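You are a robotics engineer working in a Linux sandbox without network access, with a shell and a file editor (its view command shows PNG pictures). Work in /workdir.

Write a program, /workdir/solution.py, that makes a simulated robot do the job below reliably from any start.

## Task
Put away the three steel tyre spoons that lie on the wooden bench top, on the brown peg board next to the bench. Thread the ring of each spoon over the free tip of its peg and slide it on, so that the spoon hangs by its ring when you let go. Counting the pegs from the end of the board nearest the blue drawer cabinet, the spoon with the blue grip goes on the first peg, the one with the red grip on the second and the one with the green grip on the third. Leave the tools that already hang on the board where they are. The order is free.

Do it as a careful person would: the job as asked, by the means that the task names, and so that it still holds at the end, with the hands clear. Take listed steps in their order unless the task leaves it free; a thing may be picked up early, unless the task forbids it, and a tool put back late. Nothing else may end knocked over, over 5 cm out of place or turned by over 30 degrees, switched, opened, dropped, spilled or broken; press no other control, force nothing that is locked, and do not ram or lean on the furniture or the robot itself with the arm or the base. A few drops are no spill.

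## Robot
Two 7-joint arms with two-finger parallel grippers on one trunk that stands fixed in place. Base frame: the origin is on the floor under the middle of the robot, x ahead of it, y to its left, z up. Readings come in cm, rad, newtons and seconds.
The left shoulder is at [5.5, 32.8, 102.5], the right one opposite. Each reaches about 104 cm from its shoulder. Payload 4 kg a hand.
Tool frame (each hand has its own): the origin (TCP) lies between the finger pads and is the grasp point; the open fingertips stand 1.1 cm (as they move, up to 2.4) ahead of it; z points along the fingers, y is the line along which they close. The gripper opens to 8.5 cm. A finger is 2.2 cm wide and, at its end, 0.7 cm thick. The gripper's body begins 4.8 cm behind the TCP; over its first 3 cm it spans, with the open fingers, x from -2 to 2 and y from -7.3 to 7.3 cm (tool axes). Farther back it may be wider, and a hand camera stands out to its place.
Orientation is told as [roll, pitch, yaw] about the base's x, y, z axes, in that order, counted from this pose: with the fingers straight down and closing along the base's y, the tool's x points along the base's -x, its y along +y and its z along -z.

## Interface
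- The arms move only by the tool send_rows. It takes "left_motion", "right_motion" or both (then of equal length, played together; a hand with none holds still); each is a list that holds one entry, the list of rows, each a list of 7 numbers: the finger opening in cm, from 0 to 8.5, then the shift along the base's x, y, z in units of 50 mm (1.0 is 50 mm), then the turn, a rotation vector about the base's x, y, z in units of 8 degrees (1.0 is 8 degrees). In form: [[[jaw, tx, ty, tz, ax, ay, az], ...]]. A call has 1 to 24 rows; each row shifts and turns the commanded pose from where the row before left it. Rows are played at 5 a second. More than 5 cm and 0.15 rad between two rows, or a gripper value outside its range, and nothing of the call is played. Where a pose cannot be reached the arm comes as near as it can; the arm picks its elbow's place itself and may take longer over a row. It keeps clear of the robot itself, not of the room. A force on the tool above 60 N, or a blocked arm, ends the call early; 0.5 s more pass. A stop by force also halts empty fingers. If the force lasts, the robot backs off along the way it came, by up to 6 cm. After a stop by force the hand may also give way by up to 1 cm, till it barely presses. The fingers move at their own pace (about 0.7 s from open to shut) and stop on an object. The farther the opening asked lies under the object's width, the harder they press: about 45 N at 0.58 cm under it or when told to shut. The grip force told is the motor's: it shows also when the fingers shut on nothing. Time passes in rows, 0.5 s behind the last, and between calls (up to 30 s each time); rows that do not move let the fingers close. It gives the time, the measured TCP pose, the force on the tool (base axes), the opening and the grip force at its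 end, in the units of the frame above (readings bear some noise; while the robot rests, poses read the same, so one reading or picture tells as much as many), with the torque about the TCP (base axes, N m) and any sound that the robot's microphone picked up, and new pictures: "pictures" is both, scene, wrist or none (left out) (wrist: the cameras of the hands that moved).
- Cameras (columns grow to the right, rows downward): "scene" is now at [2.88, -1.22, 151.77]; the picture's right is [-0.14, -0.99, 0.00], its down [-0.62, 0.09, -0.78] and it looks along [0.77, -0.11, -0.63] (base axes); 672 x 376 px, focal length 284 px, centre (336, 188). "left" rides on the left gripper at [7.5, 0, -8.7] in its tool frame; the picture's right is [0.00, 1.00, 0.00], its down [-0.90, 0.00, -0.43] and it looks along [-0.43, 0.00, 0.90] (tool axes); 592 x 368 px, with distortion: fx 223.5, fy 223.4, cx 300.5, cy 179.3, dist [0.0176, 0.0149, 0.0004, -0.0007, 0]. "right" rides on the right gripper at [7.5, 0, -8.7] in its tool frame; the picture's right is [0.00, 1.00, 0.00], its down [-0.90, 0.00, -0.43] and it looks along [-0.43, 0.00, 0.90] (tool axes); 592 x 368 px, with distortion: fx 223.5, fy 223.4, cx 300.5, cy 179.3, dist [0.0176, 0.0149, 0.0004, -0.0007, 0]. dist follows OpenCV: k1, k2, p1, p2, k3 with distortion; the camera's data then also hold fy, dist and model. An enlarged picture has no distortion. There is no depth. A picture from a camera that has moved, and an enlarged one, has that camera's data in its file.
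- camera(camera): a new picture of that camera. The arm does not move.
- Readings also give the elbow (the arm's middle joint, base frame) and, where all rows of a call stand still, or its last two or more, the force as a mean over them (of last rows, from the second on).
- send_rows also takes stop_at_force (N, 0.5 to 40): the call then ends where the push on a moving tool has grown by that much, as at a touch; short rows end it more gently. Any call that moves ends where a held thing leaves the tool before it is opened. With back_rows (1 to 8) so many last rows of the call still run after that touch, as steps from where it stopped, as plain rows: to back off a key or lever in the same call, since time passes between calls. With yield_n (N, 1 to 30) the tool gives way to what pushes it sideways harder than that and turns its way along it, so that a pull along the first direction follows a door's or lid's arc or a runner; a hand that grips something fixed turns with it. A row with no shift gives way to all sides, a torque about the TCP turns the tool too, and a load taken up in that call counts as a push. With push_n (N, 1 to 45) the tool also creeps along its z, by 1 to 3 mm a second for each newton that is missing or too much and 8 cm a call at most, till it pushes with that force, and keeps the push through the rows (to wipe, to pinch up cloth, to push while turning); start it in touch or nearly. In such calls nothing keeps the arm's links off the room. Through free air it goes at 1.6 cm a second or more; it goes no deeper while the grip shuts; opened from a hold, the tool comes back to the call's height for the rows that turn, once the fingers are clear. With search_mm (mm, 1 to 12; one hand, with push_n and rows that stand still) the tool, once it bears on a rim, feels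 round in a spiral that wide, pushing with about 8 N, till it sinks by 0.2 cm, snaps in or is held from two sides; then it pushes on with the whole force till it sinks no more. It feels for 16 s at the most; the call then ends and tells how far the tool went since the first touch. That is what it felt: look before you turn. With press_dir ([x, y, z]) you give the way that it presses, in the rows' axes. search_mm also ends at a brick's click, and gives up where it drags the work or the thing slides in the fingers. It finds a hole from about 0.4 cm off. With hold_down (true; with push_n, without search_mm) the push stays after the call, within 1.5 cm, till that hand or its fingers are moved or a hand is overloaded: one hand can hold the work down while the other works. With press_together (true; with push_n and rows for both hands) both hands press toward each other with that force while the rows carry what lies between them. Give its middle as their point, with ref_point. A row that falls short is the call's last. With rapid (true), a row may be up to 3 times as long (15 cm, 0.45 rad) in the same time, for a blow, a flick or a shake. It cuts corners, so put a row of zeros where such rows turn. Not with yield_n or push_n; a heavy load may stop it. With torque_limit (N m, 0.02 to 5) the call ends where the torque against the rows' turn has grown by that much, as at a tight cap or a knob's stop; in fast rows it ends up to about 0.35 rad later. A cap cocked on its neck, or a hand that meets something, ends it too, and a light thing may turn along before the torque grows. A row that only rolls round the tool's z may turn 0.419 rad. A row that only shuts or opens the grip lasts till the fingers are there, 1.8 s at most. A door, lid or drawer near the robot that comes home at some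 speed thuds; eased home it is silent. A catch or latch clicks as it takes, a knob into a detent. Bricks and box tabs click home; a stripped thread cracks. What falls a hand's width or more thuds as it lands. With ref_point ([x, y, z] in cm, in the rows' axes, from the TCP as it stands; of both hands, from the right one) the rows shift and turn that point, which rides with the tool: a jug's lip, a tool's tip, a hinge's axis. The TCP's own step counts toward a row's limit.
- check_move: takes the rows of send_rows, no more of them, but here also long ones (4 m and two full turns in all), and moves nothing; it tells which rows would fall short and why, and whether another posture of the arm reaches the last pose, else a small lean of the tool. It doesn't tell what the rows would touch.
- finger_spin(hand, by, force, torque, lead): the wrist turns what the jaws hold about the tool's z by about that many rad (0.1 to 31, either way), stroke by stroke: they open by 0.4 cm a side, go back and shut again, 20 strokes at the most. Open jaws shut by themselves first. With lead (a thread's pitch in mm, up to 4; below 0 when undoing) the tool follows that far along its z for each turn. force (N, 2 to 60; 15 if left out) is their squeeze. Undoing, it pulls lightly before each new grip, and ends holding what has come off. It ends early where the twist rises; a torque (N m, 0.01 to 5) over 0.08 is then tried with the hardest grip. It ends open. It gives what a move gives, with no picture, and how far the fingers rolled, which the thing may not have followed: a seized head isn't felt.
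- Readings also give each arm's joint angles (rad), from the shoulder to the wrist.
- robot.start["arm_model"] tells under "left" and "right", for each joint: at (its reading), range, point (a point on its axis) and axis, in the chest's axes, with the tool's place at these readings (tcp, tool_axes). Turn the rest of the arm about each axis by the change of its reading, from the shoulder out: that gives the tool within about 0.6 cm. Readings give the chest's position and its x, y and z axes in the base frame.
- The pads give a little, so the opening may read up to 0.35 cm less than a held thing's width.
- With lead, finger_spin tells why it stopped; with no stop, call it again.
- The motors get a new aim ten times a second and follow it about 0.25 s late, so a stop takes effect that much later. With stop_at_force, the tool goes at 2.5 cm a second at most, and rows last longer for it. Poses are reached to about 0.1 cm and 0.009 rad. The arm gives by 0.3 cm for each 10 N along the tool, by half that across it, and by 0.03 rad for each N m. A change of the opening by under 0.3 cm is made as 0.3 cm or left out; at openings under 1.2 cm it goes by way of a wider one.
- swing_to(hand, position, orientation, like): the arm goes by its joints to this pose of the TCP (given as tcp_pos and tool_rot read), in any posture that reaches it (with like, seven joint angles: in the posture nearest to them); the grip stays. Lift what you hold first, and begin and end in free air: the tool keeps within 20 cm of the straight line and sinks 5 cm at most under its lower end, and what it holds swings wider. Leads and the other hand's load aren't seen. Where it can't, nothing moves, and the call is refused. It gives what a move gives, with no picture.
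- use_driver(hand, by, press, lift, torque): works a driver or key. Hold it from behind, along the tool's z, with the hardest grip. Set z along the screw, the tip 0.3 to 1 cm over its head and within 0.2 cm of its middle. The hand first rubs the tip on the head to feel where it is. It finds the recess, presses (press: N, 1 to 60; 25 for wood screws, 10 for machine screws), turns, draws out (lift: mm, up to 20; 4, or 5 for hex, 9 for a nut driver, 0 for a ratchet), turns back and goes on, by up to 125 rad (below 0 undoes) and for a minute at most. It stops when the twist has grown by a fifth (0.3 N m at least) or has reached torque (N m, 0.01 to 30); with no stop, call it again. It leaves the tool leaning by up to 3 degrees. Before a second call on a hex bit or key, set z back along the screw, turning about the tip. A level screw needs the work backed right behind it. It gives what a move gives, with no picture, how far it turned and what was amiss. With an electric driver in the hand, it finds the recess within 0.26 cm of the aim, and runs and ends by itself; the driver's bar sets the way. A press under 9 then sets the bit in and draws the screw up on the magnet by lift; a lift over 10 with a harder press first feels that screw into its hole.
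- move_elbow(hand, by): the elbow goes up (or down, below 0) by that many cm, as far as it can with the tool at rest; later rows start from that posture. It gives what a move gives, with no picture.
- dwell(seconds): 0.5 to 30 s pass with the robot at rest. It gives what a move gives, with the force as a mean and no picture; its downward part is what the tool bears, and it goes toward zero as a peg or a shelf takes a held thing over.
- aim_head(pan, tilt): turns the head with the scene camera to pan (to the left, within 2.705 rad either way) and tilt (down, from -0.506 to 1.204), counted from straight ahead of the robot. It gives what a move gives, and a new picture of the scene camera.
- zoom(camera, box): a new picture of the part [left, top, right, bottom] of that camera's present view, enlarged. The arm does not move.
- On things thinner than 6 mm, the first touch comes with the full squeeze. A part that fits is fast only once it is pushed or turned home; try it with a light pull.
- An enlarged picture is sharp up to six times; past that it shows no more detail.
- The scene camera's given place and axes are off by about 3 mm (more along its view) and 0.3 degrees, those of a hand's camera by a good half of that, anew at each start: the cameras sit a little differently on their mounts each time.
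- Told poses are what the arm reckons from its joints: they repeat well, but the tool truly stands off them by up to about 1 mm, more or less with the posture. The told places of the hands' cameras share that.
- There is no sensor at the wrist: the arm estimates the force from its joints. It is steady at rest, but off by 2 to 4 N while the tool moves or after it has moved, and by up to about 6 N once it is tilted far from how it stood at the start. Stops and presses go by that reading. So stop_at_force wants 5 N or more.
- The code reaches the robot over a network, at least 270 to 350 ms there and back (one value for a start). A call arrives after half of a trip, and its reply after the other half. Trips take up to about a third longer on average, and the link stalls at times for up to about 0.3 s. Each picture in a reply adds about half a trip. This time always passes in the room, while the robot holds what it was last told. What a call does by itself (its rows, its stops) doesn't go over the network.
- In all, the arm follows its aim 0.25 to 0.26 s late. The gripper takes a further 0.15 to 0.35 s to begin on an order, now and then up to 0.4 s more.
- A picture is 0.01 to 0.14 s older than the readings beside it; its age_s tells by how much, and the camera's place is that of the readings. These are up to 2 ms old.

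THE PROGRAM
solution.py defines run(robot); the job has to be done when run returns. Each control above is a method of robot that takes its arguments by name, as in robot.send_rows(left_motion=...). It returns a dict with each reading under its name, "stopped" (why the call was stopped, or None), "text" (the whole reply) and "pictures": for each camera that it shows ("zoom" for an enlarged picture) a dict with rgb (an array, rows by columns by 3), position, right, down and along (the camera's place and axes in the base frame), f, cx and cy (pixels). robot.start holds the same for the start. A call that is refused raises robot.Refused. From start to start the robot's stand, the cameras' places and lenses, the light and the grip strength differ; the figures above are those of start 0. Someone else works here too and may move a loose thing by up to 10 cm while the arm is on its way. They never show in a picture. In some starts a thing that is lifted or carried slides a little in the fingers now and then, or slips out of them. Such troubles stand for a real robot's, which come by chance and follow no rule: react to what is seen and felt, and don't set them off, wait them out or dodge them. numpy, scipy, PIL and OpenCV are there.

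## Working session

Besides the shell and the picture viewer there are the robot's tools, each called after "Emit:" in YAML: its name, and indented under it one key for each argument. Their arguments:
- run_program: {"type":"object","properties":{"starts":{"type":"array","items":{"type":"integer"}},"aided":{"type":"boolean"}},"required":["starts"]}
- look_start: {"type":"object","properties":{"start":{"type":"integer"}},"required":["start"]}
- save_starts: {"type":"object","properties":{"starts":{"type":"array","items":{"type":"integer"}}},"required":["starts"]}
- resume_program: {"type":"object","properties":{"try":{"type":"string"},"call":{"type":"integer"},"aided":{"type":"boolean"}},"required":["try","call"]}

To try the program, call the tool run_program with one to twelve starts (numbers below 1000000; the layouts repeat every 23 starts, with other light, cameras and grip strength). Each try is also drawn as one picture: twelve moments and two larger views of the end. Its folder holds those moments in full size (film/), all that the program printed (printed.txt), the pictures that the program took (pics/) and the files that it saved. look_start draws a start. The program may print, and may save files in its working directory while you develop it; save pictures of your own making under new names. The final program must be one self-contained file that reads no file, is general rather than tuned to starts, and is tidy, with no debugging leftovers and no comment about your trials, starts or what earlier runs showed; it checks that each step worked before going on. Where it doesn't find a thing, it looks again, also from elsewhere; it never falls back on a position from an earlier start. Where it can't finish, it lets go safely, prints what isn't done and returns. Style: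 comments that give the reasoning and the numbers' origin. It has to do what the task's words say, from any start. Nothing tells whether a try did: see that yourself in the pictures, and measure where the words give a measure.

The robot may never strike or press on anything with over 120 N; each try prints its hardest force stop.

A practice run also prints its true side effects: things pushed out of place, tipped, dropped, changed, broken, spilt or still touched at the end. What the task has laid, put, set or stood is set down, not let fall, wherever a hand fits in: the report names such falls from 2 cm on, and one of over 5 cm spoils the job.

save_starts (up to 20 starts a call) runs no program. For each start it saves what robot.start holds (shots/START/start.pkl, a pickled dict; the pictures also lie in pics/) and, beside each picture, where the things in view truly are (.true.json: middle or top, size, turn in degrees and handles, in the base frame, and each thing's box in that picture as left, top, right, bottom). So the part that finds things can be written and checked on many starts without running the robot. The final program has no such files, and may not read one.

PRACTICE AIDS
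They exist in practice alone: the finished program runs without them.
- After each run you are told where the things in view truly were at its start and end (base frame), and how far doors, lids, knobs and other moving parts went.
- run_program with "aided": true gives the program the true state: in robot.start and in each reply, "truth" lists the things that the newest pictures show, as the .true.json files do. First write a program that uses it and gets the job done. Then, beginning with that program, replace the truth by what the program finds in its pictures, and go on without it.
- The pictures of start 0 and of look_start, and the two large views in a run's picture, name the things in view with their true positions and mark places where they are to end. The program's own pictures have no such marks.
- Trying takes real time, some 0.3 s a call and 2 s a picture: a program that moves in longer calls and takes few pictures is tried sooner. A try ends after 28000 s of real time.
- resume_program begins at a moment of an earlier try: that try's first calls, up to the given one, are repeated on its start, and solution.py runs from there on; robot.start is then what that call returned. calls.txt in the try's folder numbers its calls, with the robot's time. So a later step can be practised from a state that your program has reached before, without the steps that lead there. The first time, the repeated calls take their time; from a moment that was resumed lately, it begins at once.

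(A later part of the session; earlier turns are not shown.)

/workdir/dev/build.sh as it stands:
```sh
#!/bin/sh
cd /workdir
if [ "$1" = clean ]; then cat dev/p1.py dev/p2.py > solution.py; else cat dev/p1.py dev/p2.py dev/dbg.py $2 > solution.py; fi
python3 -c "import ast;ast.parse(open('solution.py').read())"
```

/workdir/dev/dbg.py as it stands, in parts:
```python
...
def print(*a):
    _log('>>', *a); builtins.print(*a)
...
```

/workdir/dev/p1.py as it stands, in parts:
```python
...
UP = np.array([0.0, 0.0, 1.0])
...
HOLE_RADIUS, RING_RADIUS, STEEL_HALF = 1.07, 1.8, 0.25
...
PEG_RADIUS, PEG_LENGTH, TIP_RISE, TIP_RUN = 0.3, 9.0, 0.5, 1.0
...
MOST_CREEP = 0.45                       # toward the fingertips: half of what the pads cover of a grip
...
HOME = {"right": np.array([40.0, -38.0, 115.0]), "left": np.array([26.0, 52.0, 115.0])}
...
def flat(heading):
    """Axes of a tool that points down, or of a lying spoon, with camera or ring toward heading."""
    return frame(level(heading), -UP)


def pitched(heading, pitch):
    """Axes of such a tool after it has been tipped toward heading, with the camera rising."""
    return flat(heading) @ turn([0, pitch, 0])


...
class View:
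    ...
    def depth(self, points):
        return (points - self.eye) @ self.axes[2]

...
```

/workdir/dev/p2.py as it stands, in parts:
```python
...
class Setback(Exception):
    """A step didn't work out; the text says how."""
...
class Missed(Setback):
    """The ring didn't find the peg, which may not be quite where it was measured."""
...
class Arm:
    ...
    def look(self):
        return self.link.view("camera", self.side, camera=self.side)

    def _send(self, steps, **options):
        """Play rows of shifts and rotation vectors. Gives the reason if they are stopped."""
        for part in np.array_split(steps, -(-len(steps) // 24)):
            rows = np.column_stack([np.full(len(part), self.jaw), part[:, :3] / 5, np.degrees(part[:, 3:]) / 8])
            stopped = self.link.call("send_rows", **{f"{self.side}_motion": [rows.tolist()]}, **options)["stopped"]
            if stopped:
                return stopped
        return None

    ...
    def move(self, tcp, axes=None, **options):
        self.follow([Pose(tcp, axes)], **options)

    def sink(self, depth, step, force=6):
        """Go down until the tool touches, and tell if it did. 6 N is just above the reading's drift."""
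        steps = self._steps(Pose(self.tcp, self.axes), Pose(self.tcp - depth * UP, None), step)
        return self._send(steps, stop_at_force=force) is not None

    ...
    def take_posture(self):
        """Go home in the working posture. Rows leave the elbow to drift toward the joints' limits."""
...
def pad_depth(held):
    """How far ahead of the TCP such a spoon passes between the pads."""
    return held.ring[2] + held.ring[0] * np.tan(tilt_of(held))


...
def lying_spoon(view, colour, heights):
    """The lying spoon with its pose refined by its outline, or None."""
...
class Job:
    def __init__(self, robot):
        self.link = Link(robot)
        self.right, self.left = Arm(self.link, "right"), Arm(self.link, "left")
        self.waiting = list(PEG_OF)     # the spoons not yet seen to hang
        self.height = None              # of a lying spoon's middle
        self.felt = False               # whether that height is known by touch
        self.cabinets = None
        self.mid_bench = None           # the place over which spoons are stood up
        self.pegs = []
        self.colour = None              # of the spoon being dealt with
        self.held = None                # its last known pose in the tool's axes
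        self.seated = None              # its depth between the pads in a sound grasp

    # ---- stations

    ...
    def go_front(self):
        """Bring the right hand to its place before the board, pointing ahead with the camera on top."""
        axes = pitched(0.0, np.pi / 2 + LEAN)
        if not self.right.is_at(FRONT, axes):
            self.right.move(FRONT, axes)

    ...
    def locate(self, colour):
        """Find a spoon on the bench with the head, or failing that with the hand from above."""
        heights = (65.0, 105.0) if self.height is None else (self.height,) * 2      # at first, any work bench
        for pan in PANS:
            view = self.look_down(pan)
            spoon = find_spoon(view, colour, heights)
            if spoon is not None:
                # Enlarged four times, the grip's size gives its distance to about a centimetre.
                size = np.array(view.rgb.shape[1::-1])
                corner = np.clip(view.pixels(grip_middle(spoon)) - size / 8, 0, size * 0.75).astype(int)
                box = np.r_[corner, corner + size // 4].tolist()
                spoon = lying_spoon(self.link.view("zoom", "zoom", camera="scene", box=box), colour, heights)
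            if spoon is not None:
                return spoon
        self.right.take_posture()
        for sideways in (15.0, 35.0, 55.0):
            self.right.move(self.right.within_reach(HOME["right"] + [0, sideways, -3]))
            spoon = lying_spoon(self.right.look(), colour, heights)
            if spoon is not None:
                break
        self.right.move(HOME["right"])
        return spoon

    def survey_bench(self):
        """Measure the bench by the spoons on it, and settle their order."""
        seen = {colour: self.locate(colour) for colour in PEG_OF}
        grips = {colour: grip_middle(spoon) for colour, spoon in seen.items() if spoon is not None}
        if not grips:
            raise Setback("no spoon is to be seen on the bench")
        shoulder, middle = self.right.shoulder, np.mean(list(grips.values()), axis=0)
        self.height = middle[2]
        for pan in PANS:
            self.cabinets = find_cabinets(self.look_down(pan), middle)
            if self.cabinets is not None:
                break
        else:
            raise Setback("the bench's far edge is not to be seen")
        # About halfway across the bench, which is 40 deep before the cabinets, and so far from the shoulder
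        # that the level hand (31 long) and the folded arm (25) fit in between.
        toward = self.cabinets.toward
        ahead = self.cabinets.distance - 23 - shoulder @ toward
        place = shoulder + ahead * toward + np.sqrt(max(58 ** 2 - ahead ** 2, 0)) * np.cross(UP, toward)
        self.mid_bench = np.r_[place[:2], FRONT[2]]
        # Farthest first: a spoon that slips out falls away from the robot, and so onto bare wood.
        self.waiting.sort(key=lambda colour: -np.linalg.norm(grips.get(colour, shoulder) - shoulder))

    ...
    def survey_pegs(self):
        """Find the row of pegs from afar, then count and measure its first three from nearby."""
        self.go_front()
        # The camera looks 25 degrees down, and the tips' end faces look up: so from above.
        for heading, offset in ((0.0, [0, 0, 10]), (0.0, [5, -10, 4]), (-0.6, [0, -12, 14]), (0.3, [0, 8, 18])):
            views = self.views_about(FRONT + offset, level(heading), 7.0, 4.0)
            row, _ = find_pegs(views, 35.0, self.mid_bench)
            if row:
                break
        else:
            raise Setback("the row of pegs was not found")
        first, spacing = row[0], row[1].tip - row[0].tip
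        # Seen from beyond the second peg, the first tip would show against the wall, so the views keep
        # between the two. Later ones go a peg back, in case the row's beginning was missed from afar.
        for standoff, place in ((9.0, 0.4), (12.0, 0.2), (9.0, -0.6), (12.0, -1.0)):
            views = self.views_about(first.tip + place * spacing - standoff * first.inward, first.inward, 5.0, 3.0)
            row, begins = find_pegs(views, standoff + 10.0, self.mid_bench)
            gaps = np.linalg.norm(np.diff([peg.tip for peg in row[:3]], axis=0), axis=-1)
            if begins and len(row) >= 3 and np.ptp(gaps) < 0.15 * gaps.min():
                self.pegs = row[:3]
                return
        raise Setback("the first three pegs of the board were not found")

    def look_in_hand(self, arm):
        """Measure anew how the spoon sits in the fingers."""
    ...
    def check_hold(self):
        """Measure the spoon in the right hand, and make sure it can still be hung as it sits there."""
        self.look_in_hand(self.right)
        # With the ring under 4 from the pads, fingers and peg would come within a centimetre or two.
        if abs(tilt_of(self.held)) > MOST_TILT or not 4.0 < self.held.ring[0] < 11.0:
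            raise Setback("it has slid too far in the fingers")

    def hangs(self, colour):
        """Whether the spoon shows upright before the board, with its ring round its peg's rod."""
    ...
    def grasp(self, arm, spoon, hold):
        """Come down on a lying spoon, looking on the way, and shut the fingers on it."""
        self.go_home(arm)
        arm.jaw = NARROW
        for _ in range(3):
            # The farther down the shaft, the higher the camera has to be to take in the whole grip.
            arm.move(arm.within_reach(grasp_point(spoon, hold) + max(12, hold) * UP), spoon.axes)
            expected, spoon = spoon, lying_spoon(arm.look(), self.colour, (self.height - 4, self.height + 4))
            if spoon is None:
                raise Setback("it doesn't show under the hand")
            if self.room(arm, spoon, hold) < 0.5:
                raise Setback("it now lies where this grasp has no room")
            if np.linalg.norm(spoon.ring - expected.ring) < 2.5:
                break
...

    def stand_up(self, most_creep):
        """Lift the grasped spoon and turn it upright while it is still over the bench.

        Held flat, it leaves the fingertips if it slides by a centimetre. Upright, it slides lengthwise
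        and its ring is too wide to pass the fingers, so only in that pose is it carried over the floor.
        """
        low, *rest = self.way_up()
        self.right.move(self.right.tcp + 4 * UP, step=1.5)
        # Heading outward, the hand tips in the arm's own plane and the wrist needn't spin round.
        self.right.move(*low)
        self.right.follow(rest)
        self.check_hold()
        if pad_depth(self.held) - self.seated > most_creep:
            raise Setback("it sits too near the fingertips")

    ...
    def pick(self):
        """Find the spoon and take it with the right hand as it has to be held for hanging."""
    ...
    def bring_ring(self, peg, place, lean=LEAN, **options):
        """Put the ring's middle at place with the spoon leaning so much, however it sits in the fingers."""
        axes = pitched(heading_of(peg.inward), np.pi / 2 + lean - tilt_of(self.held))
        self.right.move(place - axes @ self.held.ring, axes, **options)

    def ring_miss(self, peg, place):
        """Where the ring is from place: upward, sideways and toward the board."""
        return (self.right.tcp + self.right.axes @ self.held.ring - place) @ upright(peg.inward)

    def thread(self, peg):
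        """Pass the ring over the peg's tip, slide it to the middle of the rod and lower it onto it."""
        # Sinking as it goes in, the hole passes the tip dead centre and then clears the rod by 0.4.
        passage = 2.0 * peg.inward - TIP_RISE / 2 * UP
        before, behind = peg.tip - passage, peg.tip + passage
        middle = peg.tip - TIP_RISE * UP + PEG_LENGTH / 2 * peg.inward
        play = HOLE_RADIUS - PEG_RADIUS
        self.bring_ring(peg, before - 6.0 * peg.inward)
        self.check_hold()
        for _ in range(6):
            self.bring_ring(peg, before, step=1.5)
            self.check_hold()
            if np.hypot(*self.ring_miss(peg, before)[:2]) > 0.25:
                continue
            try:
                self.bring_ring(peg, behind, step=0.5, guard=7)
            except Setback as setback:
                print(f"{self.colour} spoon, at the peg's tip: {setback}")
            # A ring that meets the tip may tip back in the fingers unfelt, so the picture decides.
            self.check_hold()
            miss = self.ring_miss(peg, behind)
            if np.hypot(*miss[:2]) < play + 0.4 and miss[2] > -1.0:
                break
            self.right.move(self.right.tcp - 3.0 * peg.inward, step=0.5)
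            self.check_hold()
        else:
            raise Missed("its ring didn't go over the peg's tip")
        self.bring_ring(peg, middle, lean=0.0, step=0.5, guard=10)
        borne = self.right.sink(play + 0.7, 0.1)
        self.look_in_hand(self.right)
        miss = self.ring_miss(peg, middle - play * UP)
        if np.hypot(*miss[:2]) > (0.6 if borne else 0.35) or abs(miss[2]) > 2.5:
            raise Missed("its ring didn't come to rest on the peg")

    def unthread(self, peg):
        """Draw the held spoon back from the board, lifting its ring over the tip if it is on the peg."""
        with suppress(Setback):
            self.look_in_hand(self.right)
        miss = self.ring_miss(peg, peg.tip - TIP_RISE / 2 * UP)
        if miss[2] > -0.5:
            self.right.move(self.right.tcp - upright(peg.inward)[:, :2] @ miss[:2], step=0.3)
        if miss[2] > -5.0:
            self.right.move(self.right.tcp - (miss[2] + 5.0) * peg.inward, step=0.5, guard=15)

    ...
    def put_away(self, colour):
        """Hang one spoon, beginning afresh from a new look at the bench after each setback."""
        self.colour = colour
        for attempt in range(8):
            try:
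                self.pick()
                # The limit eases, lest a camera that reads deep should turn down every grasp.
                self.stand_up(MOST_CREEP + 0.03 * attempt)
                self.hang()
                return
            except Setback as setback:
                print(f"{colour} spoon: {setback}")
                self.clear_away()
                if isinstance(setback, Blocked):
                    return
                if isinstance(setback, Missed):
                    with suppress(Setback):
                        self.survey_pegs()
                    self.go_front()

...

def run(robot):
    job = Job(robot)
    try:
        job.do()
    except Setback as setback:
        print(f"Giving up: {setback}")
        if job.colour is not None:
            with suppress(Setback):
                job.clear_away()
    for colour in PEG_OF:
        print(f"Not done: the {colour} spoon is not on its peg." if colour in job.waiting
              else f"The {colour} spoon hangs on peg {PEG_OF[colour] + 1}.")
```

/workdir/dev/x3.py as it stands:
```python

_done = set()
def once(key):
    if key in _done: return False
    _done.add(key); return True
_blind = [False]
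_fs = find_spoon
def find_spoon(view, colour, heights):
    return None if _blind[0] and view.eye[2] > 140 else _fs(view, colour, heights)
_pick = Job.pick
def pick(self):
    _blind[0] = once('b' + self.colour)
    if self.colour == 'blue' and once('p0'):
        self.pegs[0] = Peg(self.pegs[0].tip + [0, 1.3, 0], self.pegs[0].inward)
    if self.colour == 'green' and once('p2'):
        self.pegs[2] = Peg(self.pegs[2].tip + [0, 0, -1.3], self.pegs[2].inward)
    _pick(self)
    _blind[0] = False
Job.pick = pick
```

View /workdir/runs/018_start17/film.png

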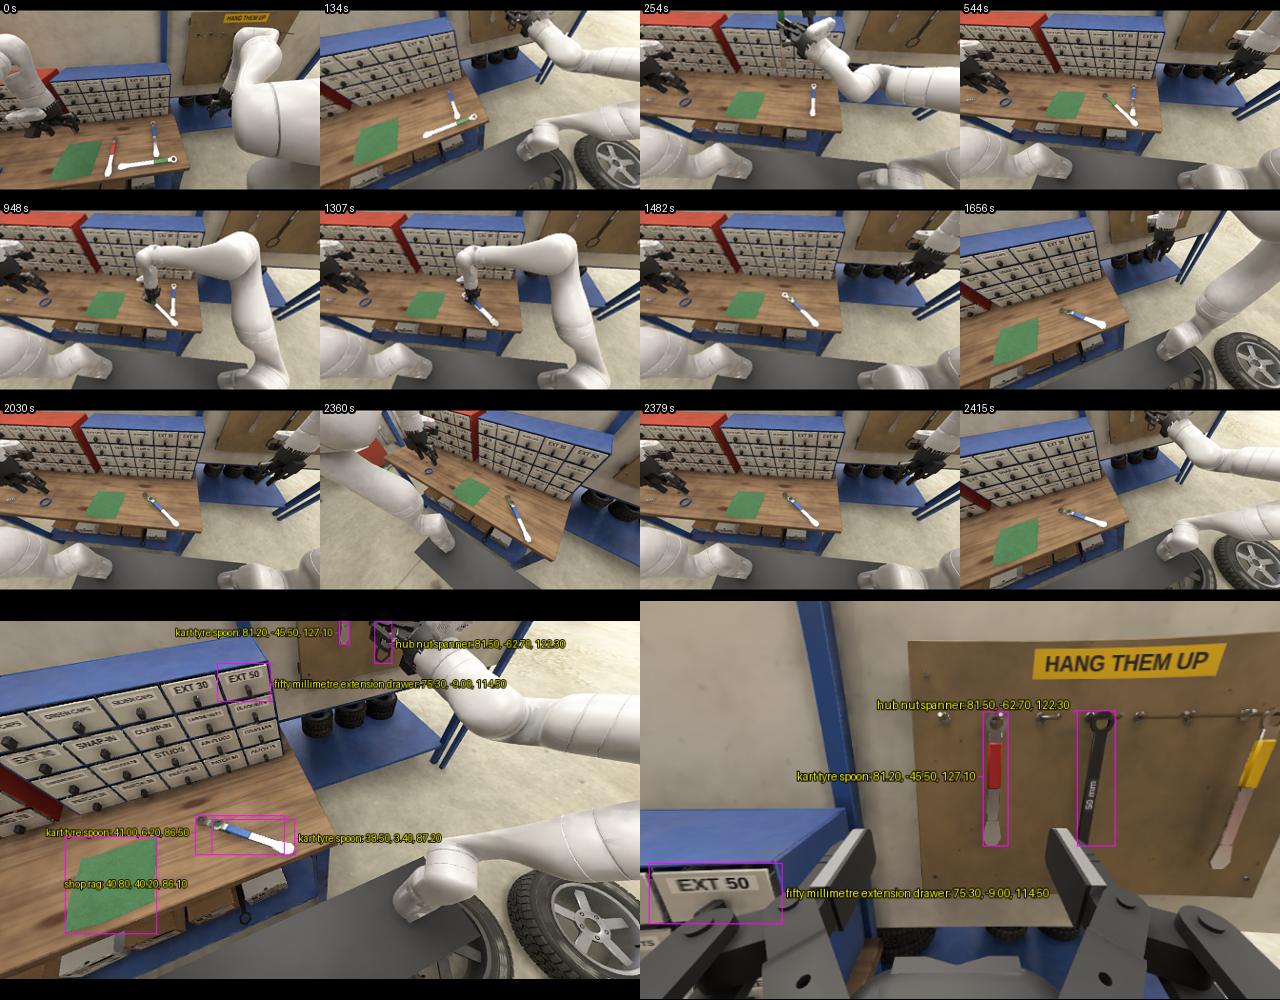

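```bash
cd /workdir; sed -n 115,134p runs/018_start17/log.txt | sed -e 's/array//g; s/send_rows/rows/; s/  */ /g' | cut -c1-150
python3 - <<'EOF'
p='dev/p2.py'; s=open(p).read()
old=s[s.index("        self.right.take_posture()\n        for sideways in (15.0"):s.index("    def survey_bench")]
new='''        self.right.take_posture()
        # Tipped by 0.45 the hand's camera looks straight down, and takes in the bench's whole depth.
        for sideways in (15.0, 35.0, 55.0):
            self.right.move(HOME["right"] + [0, sideways, -3], pitched(0.0, 0.45))
            spoon = lying_spoon(self.right.look(), colour, heights)
            if spoon is not None:
                break
        self.right.move(HOME["right"], flat(0.0))
        return spoon

'''
s=s.replace(old,new)
old=s[s.index("    def thread(self, peg):"):s.index("    def unthread")]
new='''    def thread(self, peg):
        """Pass the ring over the peg's tip, slide it to the middle of the rod and lower it onto it."""
        # Sinking as it goes in, the hole passes the tip dead centre and then clears the rod by 0.4.
        passage = 2.0 * peg.inward - TIP_RISE / 2 * UP
        before, behind = peg.tip - passage, peg.tip + passage
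        middle = peg.tip - TIP_RISE * UP + PEG_LENGTH / 2 * peg.inward
        play = HOLE_RADIUS - PEG_RADIUS
        self.bring_ring(peg, before - 6.0 * peg.inward)
        self.check_hold()
        for _ in range(5):
            self.bring_ring(peg, before, step=1.5)
            self.check_hold()
            if np.hypot(*self.ring_miss(peg, before)[:2]) < play / 3:
                break
        else:
            raise Setback("its ring couldn't be lined up with the peg")
        # Whether or not a push ends this move, the picture decides: a ring that meets the tip may also
        # tip back in the fingers unfelt.
        with suppress(Setback):
            self.bring_ring(peg, behind, step=0.5, guard=7)
        self.check_hold()
        miss = self.ring_miss(peg, behind)
        if np.hypot(*miss[:2]) > play + 0.4 or miss[2] < -1.0:
            raise Missed("its ring didn't go over the peg's tip")
        self.bring_ring(peg, middle, lean=0.0, step=0.5, guard=10)
        borne = self.right.sink(play + 0.7, 0.1)
        self.look_in_hand(self.right)
        miss = self.ring_miss(peg, middle - play * UP)
        if np.hypot(*miss[:2]) > (0.6 if borne else 0.35) or abs(miss[2]) > 2.5:
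            raise Missed("its ring didn't come to rest on the peg")

'''
s=s.replace(old,new)
s=s.replace("    def stand_up(self, most_creep):","    def stand_up(self):")
s=s.replace('''        if pad_depth(self.held) - self.seated > most_creep:
''','''        if pad_depth(self.held) - self.seated > self.most_creep:
            # The limit eases, lest a camera that reads deep should turn down every grasp.
            self.most_creep += 0.05
''')
s=s.replace('''        self.seated = None              # its depth between the pads in a sound grasp
''','''        self.seated = None              # its depth between the pads in a sound grasp
        self.most_creep = MOST_CREEP
''')
s=s.replace('''        """Hang one spoon, beginning afresh from a new look at the bench after each setback."""
        self.colour = colour
        for attempt in range(8):
            try:
                self.pick()
                # The limit eases, lest a camera that reads deep should turn down every grasp.
                self.stand_up(MOST_CREEP + 0.03 * attempt)
''','''        """Hang one spoon, beginning afresh from a new look at the bench after each setback."""
        self.colour = colour
        # It is kept at for long, since a spoon left lying at mid-bench is in the way of the others.
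        for _ in range(20):
            try:
                self.pick()
                self.stand_up()
''')
old=s[s.index("        for _ in range(3):\n            for colour in list(self.waiting):"):s.index("def run(robot)")]
new='''        for _ in order:
            turn_of = list(self.waiting)
            for colour in turn_of:
                self.put_away(colour)
            self.go_front()
            self.waiting = [colour for colour in order if not self.hangs(colour)]
            self.go_front()
            if self.waiting in ([], turn_of):
                break


'''.replace('turn_of','tried')
s=s.replace(old,new)
open(p,'w').write(s)
EOF
dev/build.sh dbg dev/x3.py
```

```text
 locate ['green'] -> ('ring', ([ 33.16, -11.43, 86.55]), 'u', ([-0.01, -1. , 0. ]))
 best_hold [] -> 8.2
84 rows r 174.4 [33.28, -3.17, 100.43] F [-0.9, -0.4, -0.5] w 4.15 0.0 q [ 0.64 0.29 -0.24 1.67 0.07 1.2 -2.48] 
85 camera r 174.4 [33.28, -3.17, 100.43] F [-0.9, -0.4, -0.5] w 4.15 0.0 q [ 0.64 0.29 -0.24 1.67 0.07 1.2 -2.48] 
 lying green (([ 33.37, -12.15, 86.63]), ([ 0., -1., 0.]))
86 rows r 179.9 [33.31, -3.96, 90.54] F [-1.6, 0.1, 1.4] w 4.15 0.1 q [ 0.65 0.39 -0.21 1.88 0.1 0.88 -2.48] 
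87 camera r 179.9 [33.31, -3.96, 90.54] F [-1.6, 0.1, 1.4] w 4.15 0.1 q [ 0.65 0.39 -0.21 1.88 0.1 0.88 -2.48] 
 still_there [] -> ('ring', ([ 33.32, -12.13, 86.62]), 'u', ([-0., -1., 0.]))
88 rows r 181.8 [33.36, -3.94, 89.79] F [-0.9, 0.9, 1.4] w 4.15 0.0 q [ 0.63 0.41 -0.24 1.89 0.13 0.86 -2.51] 
89 rows r 184.5 [33.43, -3.95, 88.71] F [-0.9, -1.4, 1.3] w 4.15 0.2 q [ 0.64 0.42 -0.23 1.91 0.14 0.82 -2.52] stopped in row 9 (right hand): the forc
90 rows r 185.7 [33.34, -3.92, 88.85] F [0.1, 0.1, 1.3] w 4.15 0.0 q [ 0.64 0.43 -0.24 1.89 0.13 0.84 -2.51] 
91 camera r 185.7 [33.34, -3.92, 88.85] F [0.1, 0.1, 1.3] w 4.15 0.0 q [ 0.64 0.43 -0.24 1.89 0.13 0.84 -2.51] 
 still_there [] -> ('ring', ([ 33.31, -12.12, 86.62]), 'u', ([-0., -1., 0.]))
92 rows r 188.3 [33.33, -3.93, 88.87] F [-0.4, 0.3, 1.4] w 2.41 23.5 q [ 0.64 0.43 -0.24 1.89 0.13 0.84 -2.51] 
93 rows r 189.9 [33.4, -3.93, 92.93] F [1.0, 1.0, -0.9] w 2.41 24.6 q [ 0.63 0.36 -0.24 1.83 0.1 0.96 -2.48] 
94 rows r 195.2 [44.3, 10.18, 92.51] F [0.0, 1.3, -1.6] w 2.41 24.1 q [ 0.5 0.85 -0.75 1.16 0.56 1.33 -0.36] 
95 rows r 202.5 [44.32, 10.22, 132.0] F [1.3, -1.4, -4.0] w 2.41 24.3 q [ 1.23 0. 0.39 2.13 -0.02 -0.7 0.02] 
96 camera r 202.5 [44.32, 10.22, 132.0] F [1.3, -1.4, -4.0] w 2.41 24.3 q [ 1.23 0. 0.39 2.13 -0.02 -0.7 0.02] 
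 in_hand [ 8.1 -0.32 2.37] tilt -0.7 creep 0.49
>> green spoon: it sits too near the fingertips
```

Emit:
run_program:
  starts: [17]

```text
start 17: the program ran to its end; ended at 543 s after 269 calls; force stops 0; side effects: none; picture: runs/019_start17/film.png
truly, at the start (base frame, cm): kart tyre spoon middle [33.0, 1.9, 86.5], turned 0.0 degrees; third peg top [80.9, -54.1, 138.3], turned -90.0 degrees; kart tyre spoon middle [40.9, 22.0, 86.5], turned 90.0 degrees; second peg top [80.9, -45.5, 138.3], turned -90.0 degrees; kart tyre spoon middle [48.6, -3.0, 86.5], turned 90.0 degrees; first peg top [80.9, -36.9, 138.3], turned -90.0 degrees; shop rag middle [40.8, 40.2, 86.1], its own corners [[50.7, 29.8, 86.1], [51.3, 49.5, 86.1], [31.4, 50.2, 86.1], [30.8, 30.5, 86.1]], 100% lying open; green valve cap drawer middle [75.3, 31.5, 114.5], slid to 0.0 (shut 0.0, open 14.0); snap-in stem drawer middle [75.3, 31.5, 106.0], slid to 0.0 (shut 0.0, open 14.0); black valve cap drawer middle [75.3, 45.0, 114.5], slid to 0.0 (shut 0.0, open 14.0); seventy millimetre extension drawer middle [75.3, 45.0, 106.0], slid to 0.0 (shut 0.0, open 14.0); black bolt drawer middle [75.3, 31.5, 97.5], slid to 0.0 (shut 0.0, open 14.0); silver valve cap drawer middle [75.3, 18.0, 114.5], slid to 0.0 (shut 0.0, open 14.0); clamp-in stem drawer middle [75.3, 18.0, 106.0], slid to 0.0 (shut 0.0, open 14.0); chrome bolt drawer middle [75.3, 45.0, 97.5], slid to 0.0 (shut 0.0, open 14.0); spare stud drawer middle [75.3, 18.0, 97.5], slid to 0.0 (shut 0.0, open 14.0)
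truly, at the end (base frame, cm): kart tyre spoon middle [81.1, -54.1, 123.4], turned 90.0 degrees; third peg top [80.9, -54.1, 138.3], turned -90.0 degrees; kart tyre spoon middle [81.1, -45.5, 127.1], turned 90.0 degrees; second peg top [80.9, -45.5, 138.3], turned -90.0 degrees; kart tyre spoon middle [81.2, -36.9, 125.9], turned 90.0 degrees; first peg top [80.9, -36.9, 138.3], turned -90.0 degrees; shop rag middle [40.8, 40.2, 86.1], its own corners [[50.7, 29.8, 86.1], [51.3, 49.5, 86.1], [31.4, 50.2, 86.1], [30.8, 30.5, 86.1]], 100% lying open; hub nut spanner middle [81.5, -62.7, 122.3], turned -90.0 degrees; hub ring middle [38.0, 79.7, 86.5], turned -90.0 degrees; fifty millimetre extension drawer middle [75.3, -9.0, 114.5], slid to 0.0 (shut 0.0, open 14.0)
truly, parts that move: green valve cap drawer slides from 0 (shut) to 140 (open) mm: 0 at the start, 0 to 0 on the way, 0 at the end; snap-in stem drawer slides from 0 (shut) to 140 (open) mm: 0 at the start, 0 to 0 on the way, 0 at the end; black valve cap drawer slides from 0 (shut) to 140 (open) mm: 0 at the start, 0 to 0 on the way, 0 at the end; seventy millimetre extension drawer slides from 0 (shut) to 140 (open) mm: 0 at the start, 0 to 0 on the way, 0 at the end; black bolt drawer slides from 0 (shut) to 140 (open) mm: 0 at the start, 0 to 0 on the way, 0 at the end; silver valve cap drawer slides from 0 (shut) to 140 (open) mm: 0 at the start, 0 to 0 on the way, 0 at the end; clamp-in stem drawer slides from 0 (shut) to 140 (open) mm: 0 at the start, 0 to 0 on the way, 0 at the end; chrome bolt drawer slides from 0 (shut) to 140 (open) mm: 0 at the start, 0 to 0 on the way, 0 at the end
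blue spoon: its ring didn't go over the peg's tip
green spoon: its ring didn't go over the peg's tip
The blue spoon hangs on peg 1.
The red spoon hangs on peg 2.
The green spoon hangs on peg 3.
```

```bash
cd /workdir; grep -n "locate\|pegs\|>>" runs/019_start17/log.txt | sed -e 's/array//g; s/  */ /g' | cut -c1-150; python3 - <<'EOF'
import glob,re,numpy as np
zs=[]
for d in sorted(glob.glob('runs/01[5-9]_*')):
    L=open(d+'/log.txt').read().split('\n')
    out=[]
    for i,l in enumerate(L):
        if 'force on the tool changed' in l and l[0].isdigit() and i>=2 and 'still_there' in L[i-2]:
            m=re.match(r'(\d+) \w+ (\w) [\d.]+ \[(.*?)\] F \[(.*?)\]',l)
            z=float(m[3].split(',')[2]); out.append(z); zs.append(z)
    print(d[5:], ' '.join('%.2f'%z for z in out))
print(np.percentile(zs,[0,5,50,90,95,100]))
EOF
```

```text
7: locate ['blue'] -> ('ring', ([59.72, -3.37, 86.54]), 'u', ([1., 0., 0.]))
11: locate ['red'] -> ('ring', ([50.71, 21.51, 86.4 ]), 'u', ([1. , 0.01, 0. ]))
15: locate ['green'] -> ('ring', ([ 32.82, -12.35, 86.89]), 'u', ([ 0.02, -1. , 0. ]))
27: pegs [([ 76.75, -36.48, 138.66]), ([ 76.79, -45.08, 138.66]), ([ 76.78, -53.69, 138.71]), ([ 76.73, -62.27, 138.74]), ([ 76.79, -70.91, 138.74]), 
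36: pegs [([ 76.71, -36.53, 138.67]), ([ 76.7 , -45.13, 138.69]), ([ 76.74, -53.75, 138.7 ])] [ 1. 0. -0.] True
46: locate ['red'] -> ('ring', ([51.02, 21.83, 86.61]), 'u', ([ 1. , -0.03, 0. ]))
97: locate ['blue'] -> ('ring', ([60.15, -2.51, 86.55]), 'u', ([1. , 0.01, 0. ]))
134:>> blue spoon: its ring didn't go over the peg's tip
155: pegs [([ 76.67, -36.49, 138.72]), ([ 76.86, -45.15, 138.67]), ([ 76.71, -53.68, 138.75]), ([ 76.73, -62.28, 138.77]), ([ 76.89, -71. , 138.74]), 
164: pegs [([ 76.75, -36.53, 138.64]), ([ 76.77, -53.79, 138.67])] [ 1. 0. -0.] True
173: pegs [([ 76.76, -36.53, 138.65]), ([ 76.65, -45.08, 138.74]), ([ 76.81, -53.8 , 138.68])] [ 1. 0. -0.] True
178: locate ['blue'] -> ('ring', ([49.67, 15.59, 86.29]), 'u', ([0.67, 0.74, 0. ]))
233: locate ['green'] -> ('ring', ([ 33.1 , -11.63, 86.56]), 'u', ([-0.01, -1. , 0. ]))
269:>> green spoon: its ring didn't go over the peg's tip
290: pegs [([ 76.94, -36.41, 138.62]), ([ 76.84, -45.12, 138.67]), ([ 76.79, -53.69, 138.7 ]), ([ 76.88, -62.36, 138.68]), ([ 76.93, -71.02, 138.69]),
299: pegs [([ 76.14, -44.85, 138.88]), ([ 76.72, -53.75, 138.7 ])] [ 1. 0.06 -0. ] False
308: pegs [([ 76.89, -36.39, 138.7 ]), ([ 76.58, -45.06, 138.76]), ([ 76.72, -53.74, 138.72])] [ 1. -0.01 0. ] True
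313: locate ['green'] -> ('ring', ([49.32, 15.75, 86.58]), 'u', ([0.67, 0.74, 0. ]))
366:>> The blue spoon hangs on peg 1.
367:>> The red spoon hangs on peg 2.
368:>> The green spoon hangs on peg 3.
015_start11 88.19 88.20 88.21 88.20 88.23 88.21
015_start12 88.16 88.17 88.18
015_start13 88.23 88.23 88.24 88.23 88.25 88.23
015_start14 88.20 88.22 88.21 88.20 88.20 88.21 88.21
015_start15 88.28 88.27 88.26 88.28 88.27 88.30 88.26 88.28 88.26
015_start3 88.22 88.22 88.21 88.21 88.22 88.21 88.20 88.21 88.20 88.21
015_start4 88.19 88.22 88.22 88.21 88.21 88.20 88.22 88.22 88.22 88.20 88.21 88.22 88.20
015_start8 88.22 88.21 88.22 88.22
016_start1 88.21 88.39 88.21 88.21 88.22 88.21 88.21
017_start11 88.21 88.23 88.23 88.20 88.22 88.22 88.22 88.22
017_start13 88.23 88.21 88.21 88.23 88.22 88.21 88.23 88.22 88.21 88.21 88.25
017_start14 88.22 88.22 88.22 88.22 88.21 88.20 88.21 88.22 88.21 88.20 88.21 88.21
017_start16 88.27 88.24 88.24 88.28 88.26 88.27 88.23 88.24 88.29
017_start17 88.23 88.23 88.23
017_start18 88.17 88.20 88.18 88.18
017_start4 88.20 88.22 88.24 88.22 88.22 88.22 88.20 88.22 88.22 88.24 88.20 88.23
017_start8 88.22 88.22 88.21 88.23 88.21 88.22 88.23 88.21 88.21 88.23 88.26 88.23 88.23 88.24 88.25 88.22 88.23 88.22 88.23
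018_start17 88.25 88.71 88.25 88.24 88.23 88.22 88.26 88.22 88.22 88.25 88.24 88.26 88.23 88.25 88.24 88.25 88.26 88.24 88.23 88.26 88.23 88.26 88.24 88.24 88.24
019_start17 88.24 88.25 88.25 88.25 88.24
[88.16 88.2  88.22 88.26 88.27 88.71]
```

```bash
cd /workdir; python3 - <<'EOF'
p='dev/p2.py'; s=open(p).read()
s=s.replace('''            if begins and len(row) >= 3 and np.ptp(gaps) < 0.15 * gaps.min():
''','''            # A repeated survey may only refine the first, since hung spoons hide pegs and upset the count.
            agrees = all(np.linalg.norm(new.tip - old.tip) < 3 for new, old in zip(row, self.pegs))
            if begins and agrees and len(row) >= 3 and np.ptp(gaps) < 0.15 * gaps.min():
''')
open(p,'w').write(s)
EOF
cp dev/p1.py dev/p1_v5.py; cp dev/p2.py dev/p2_v5.py; dev/build.sh
```

```text
(no output)
```

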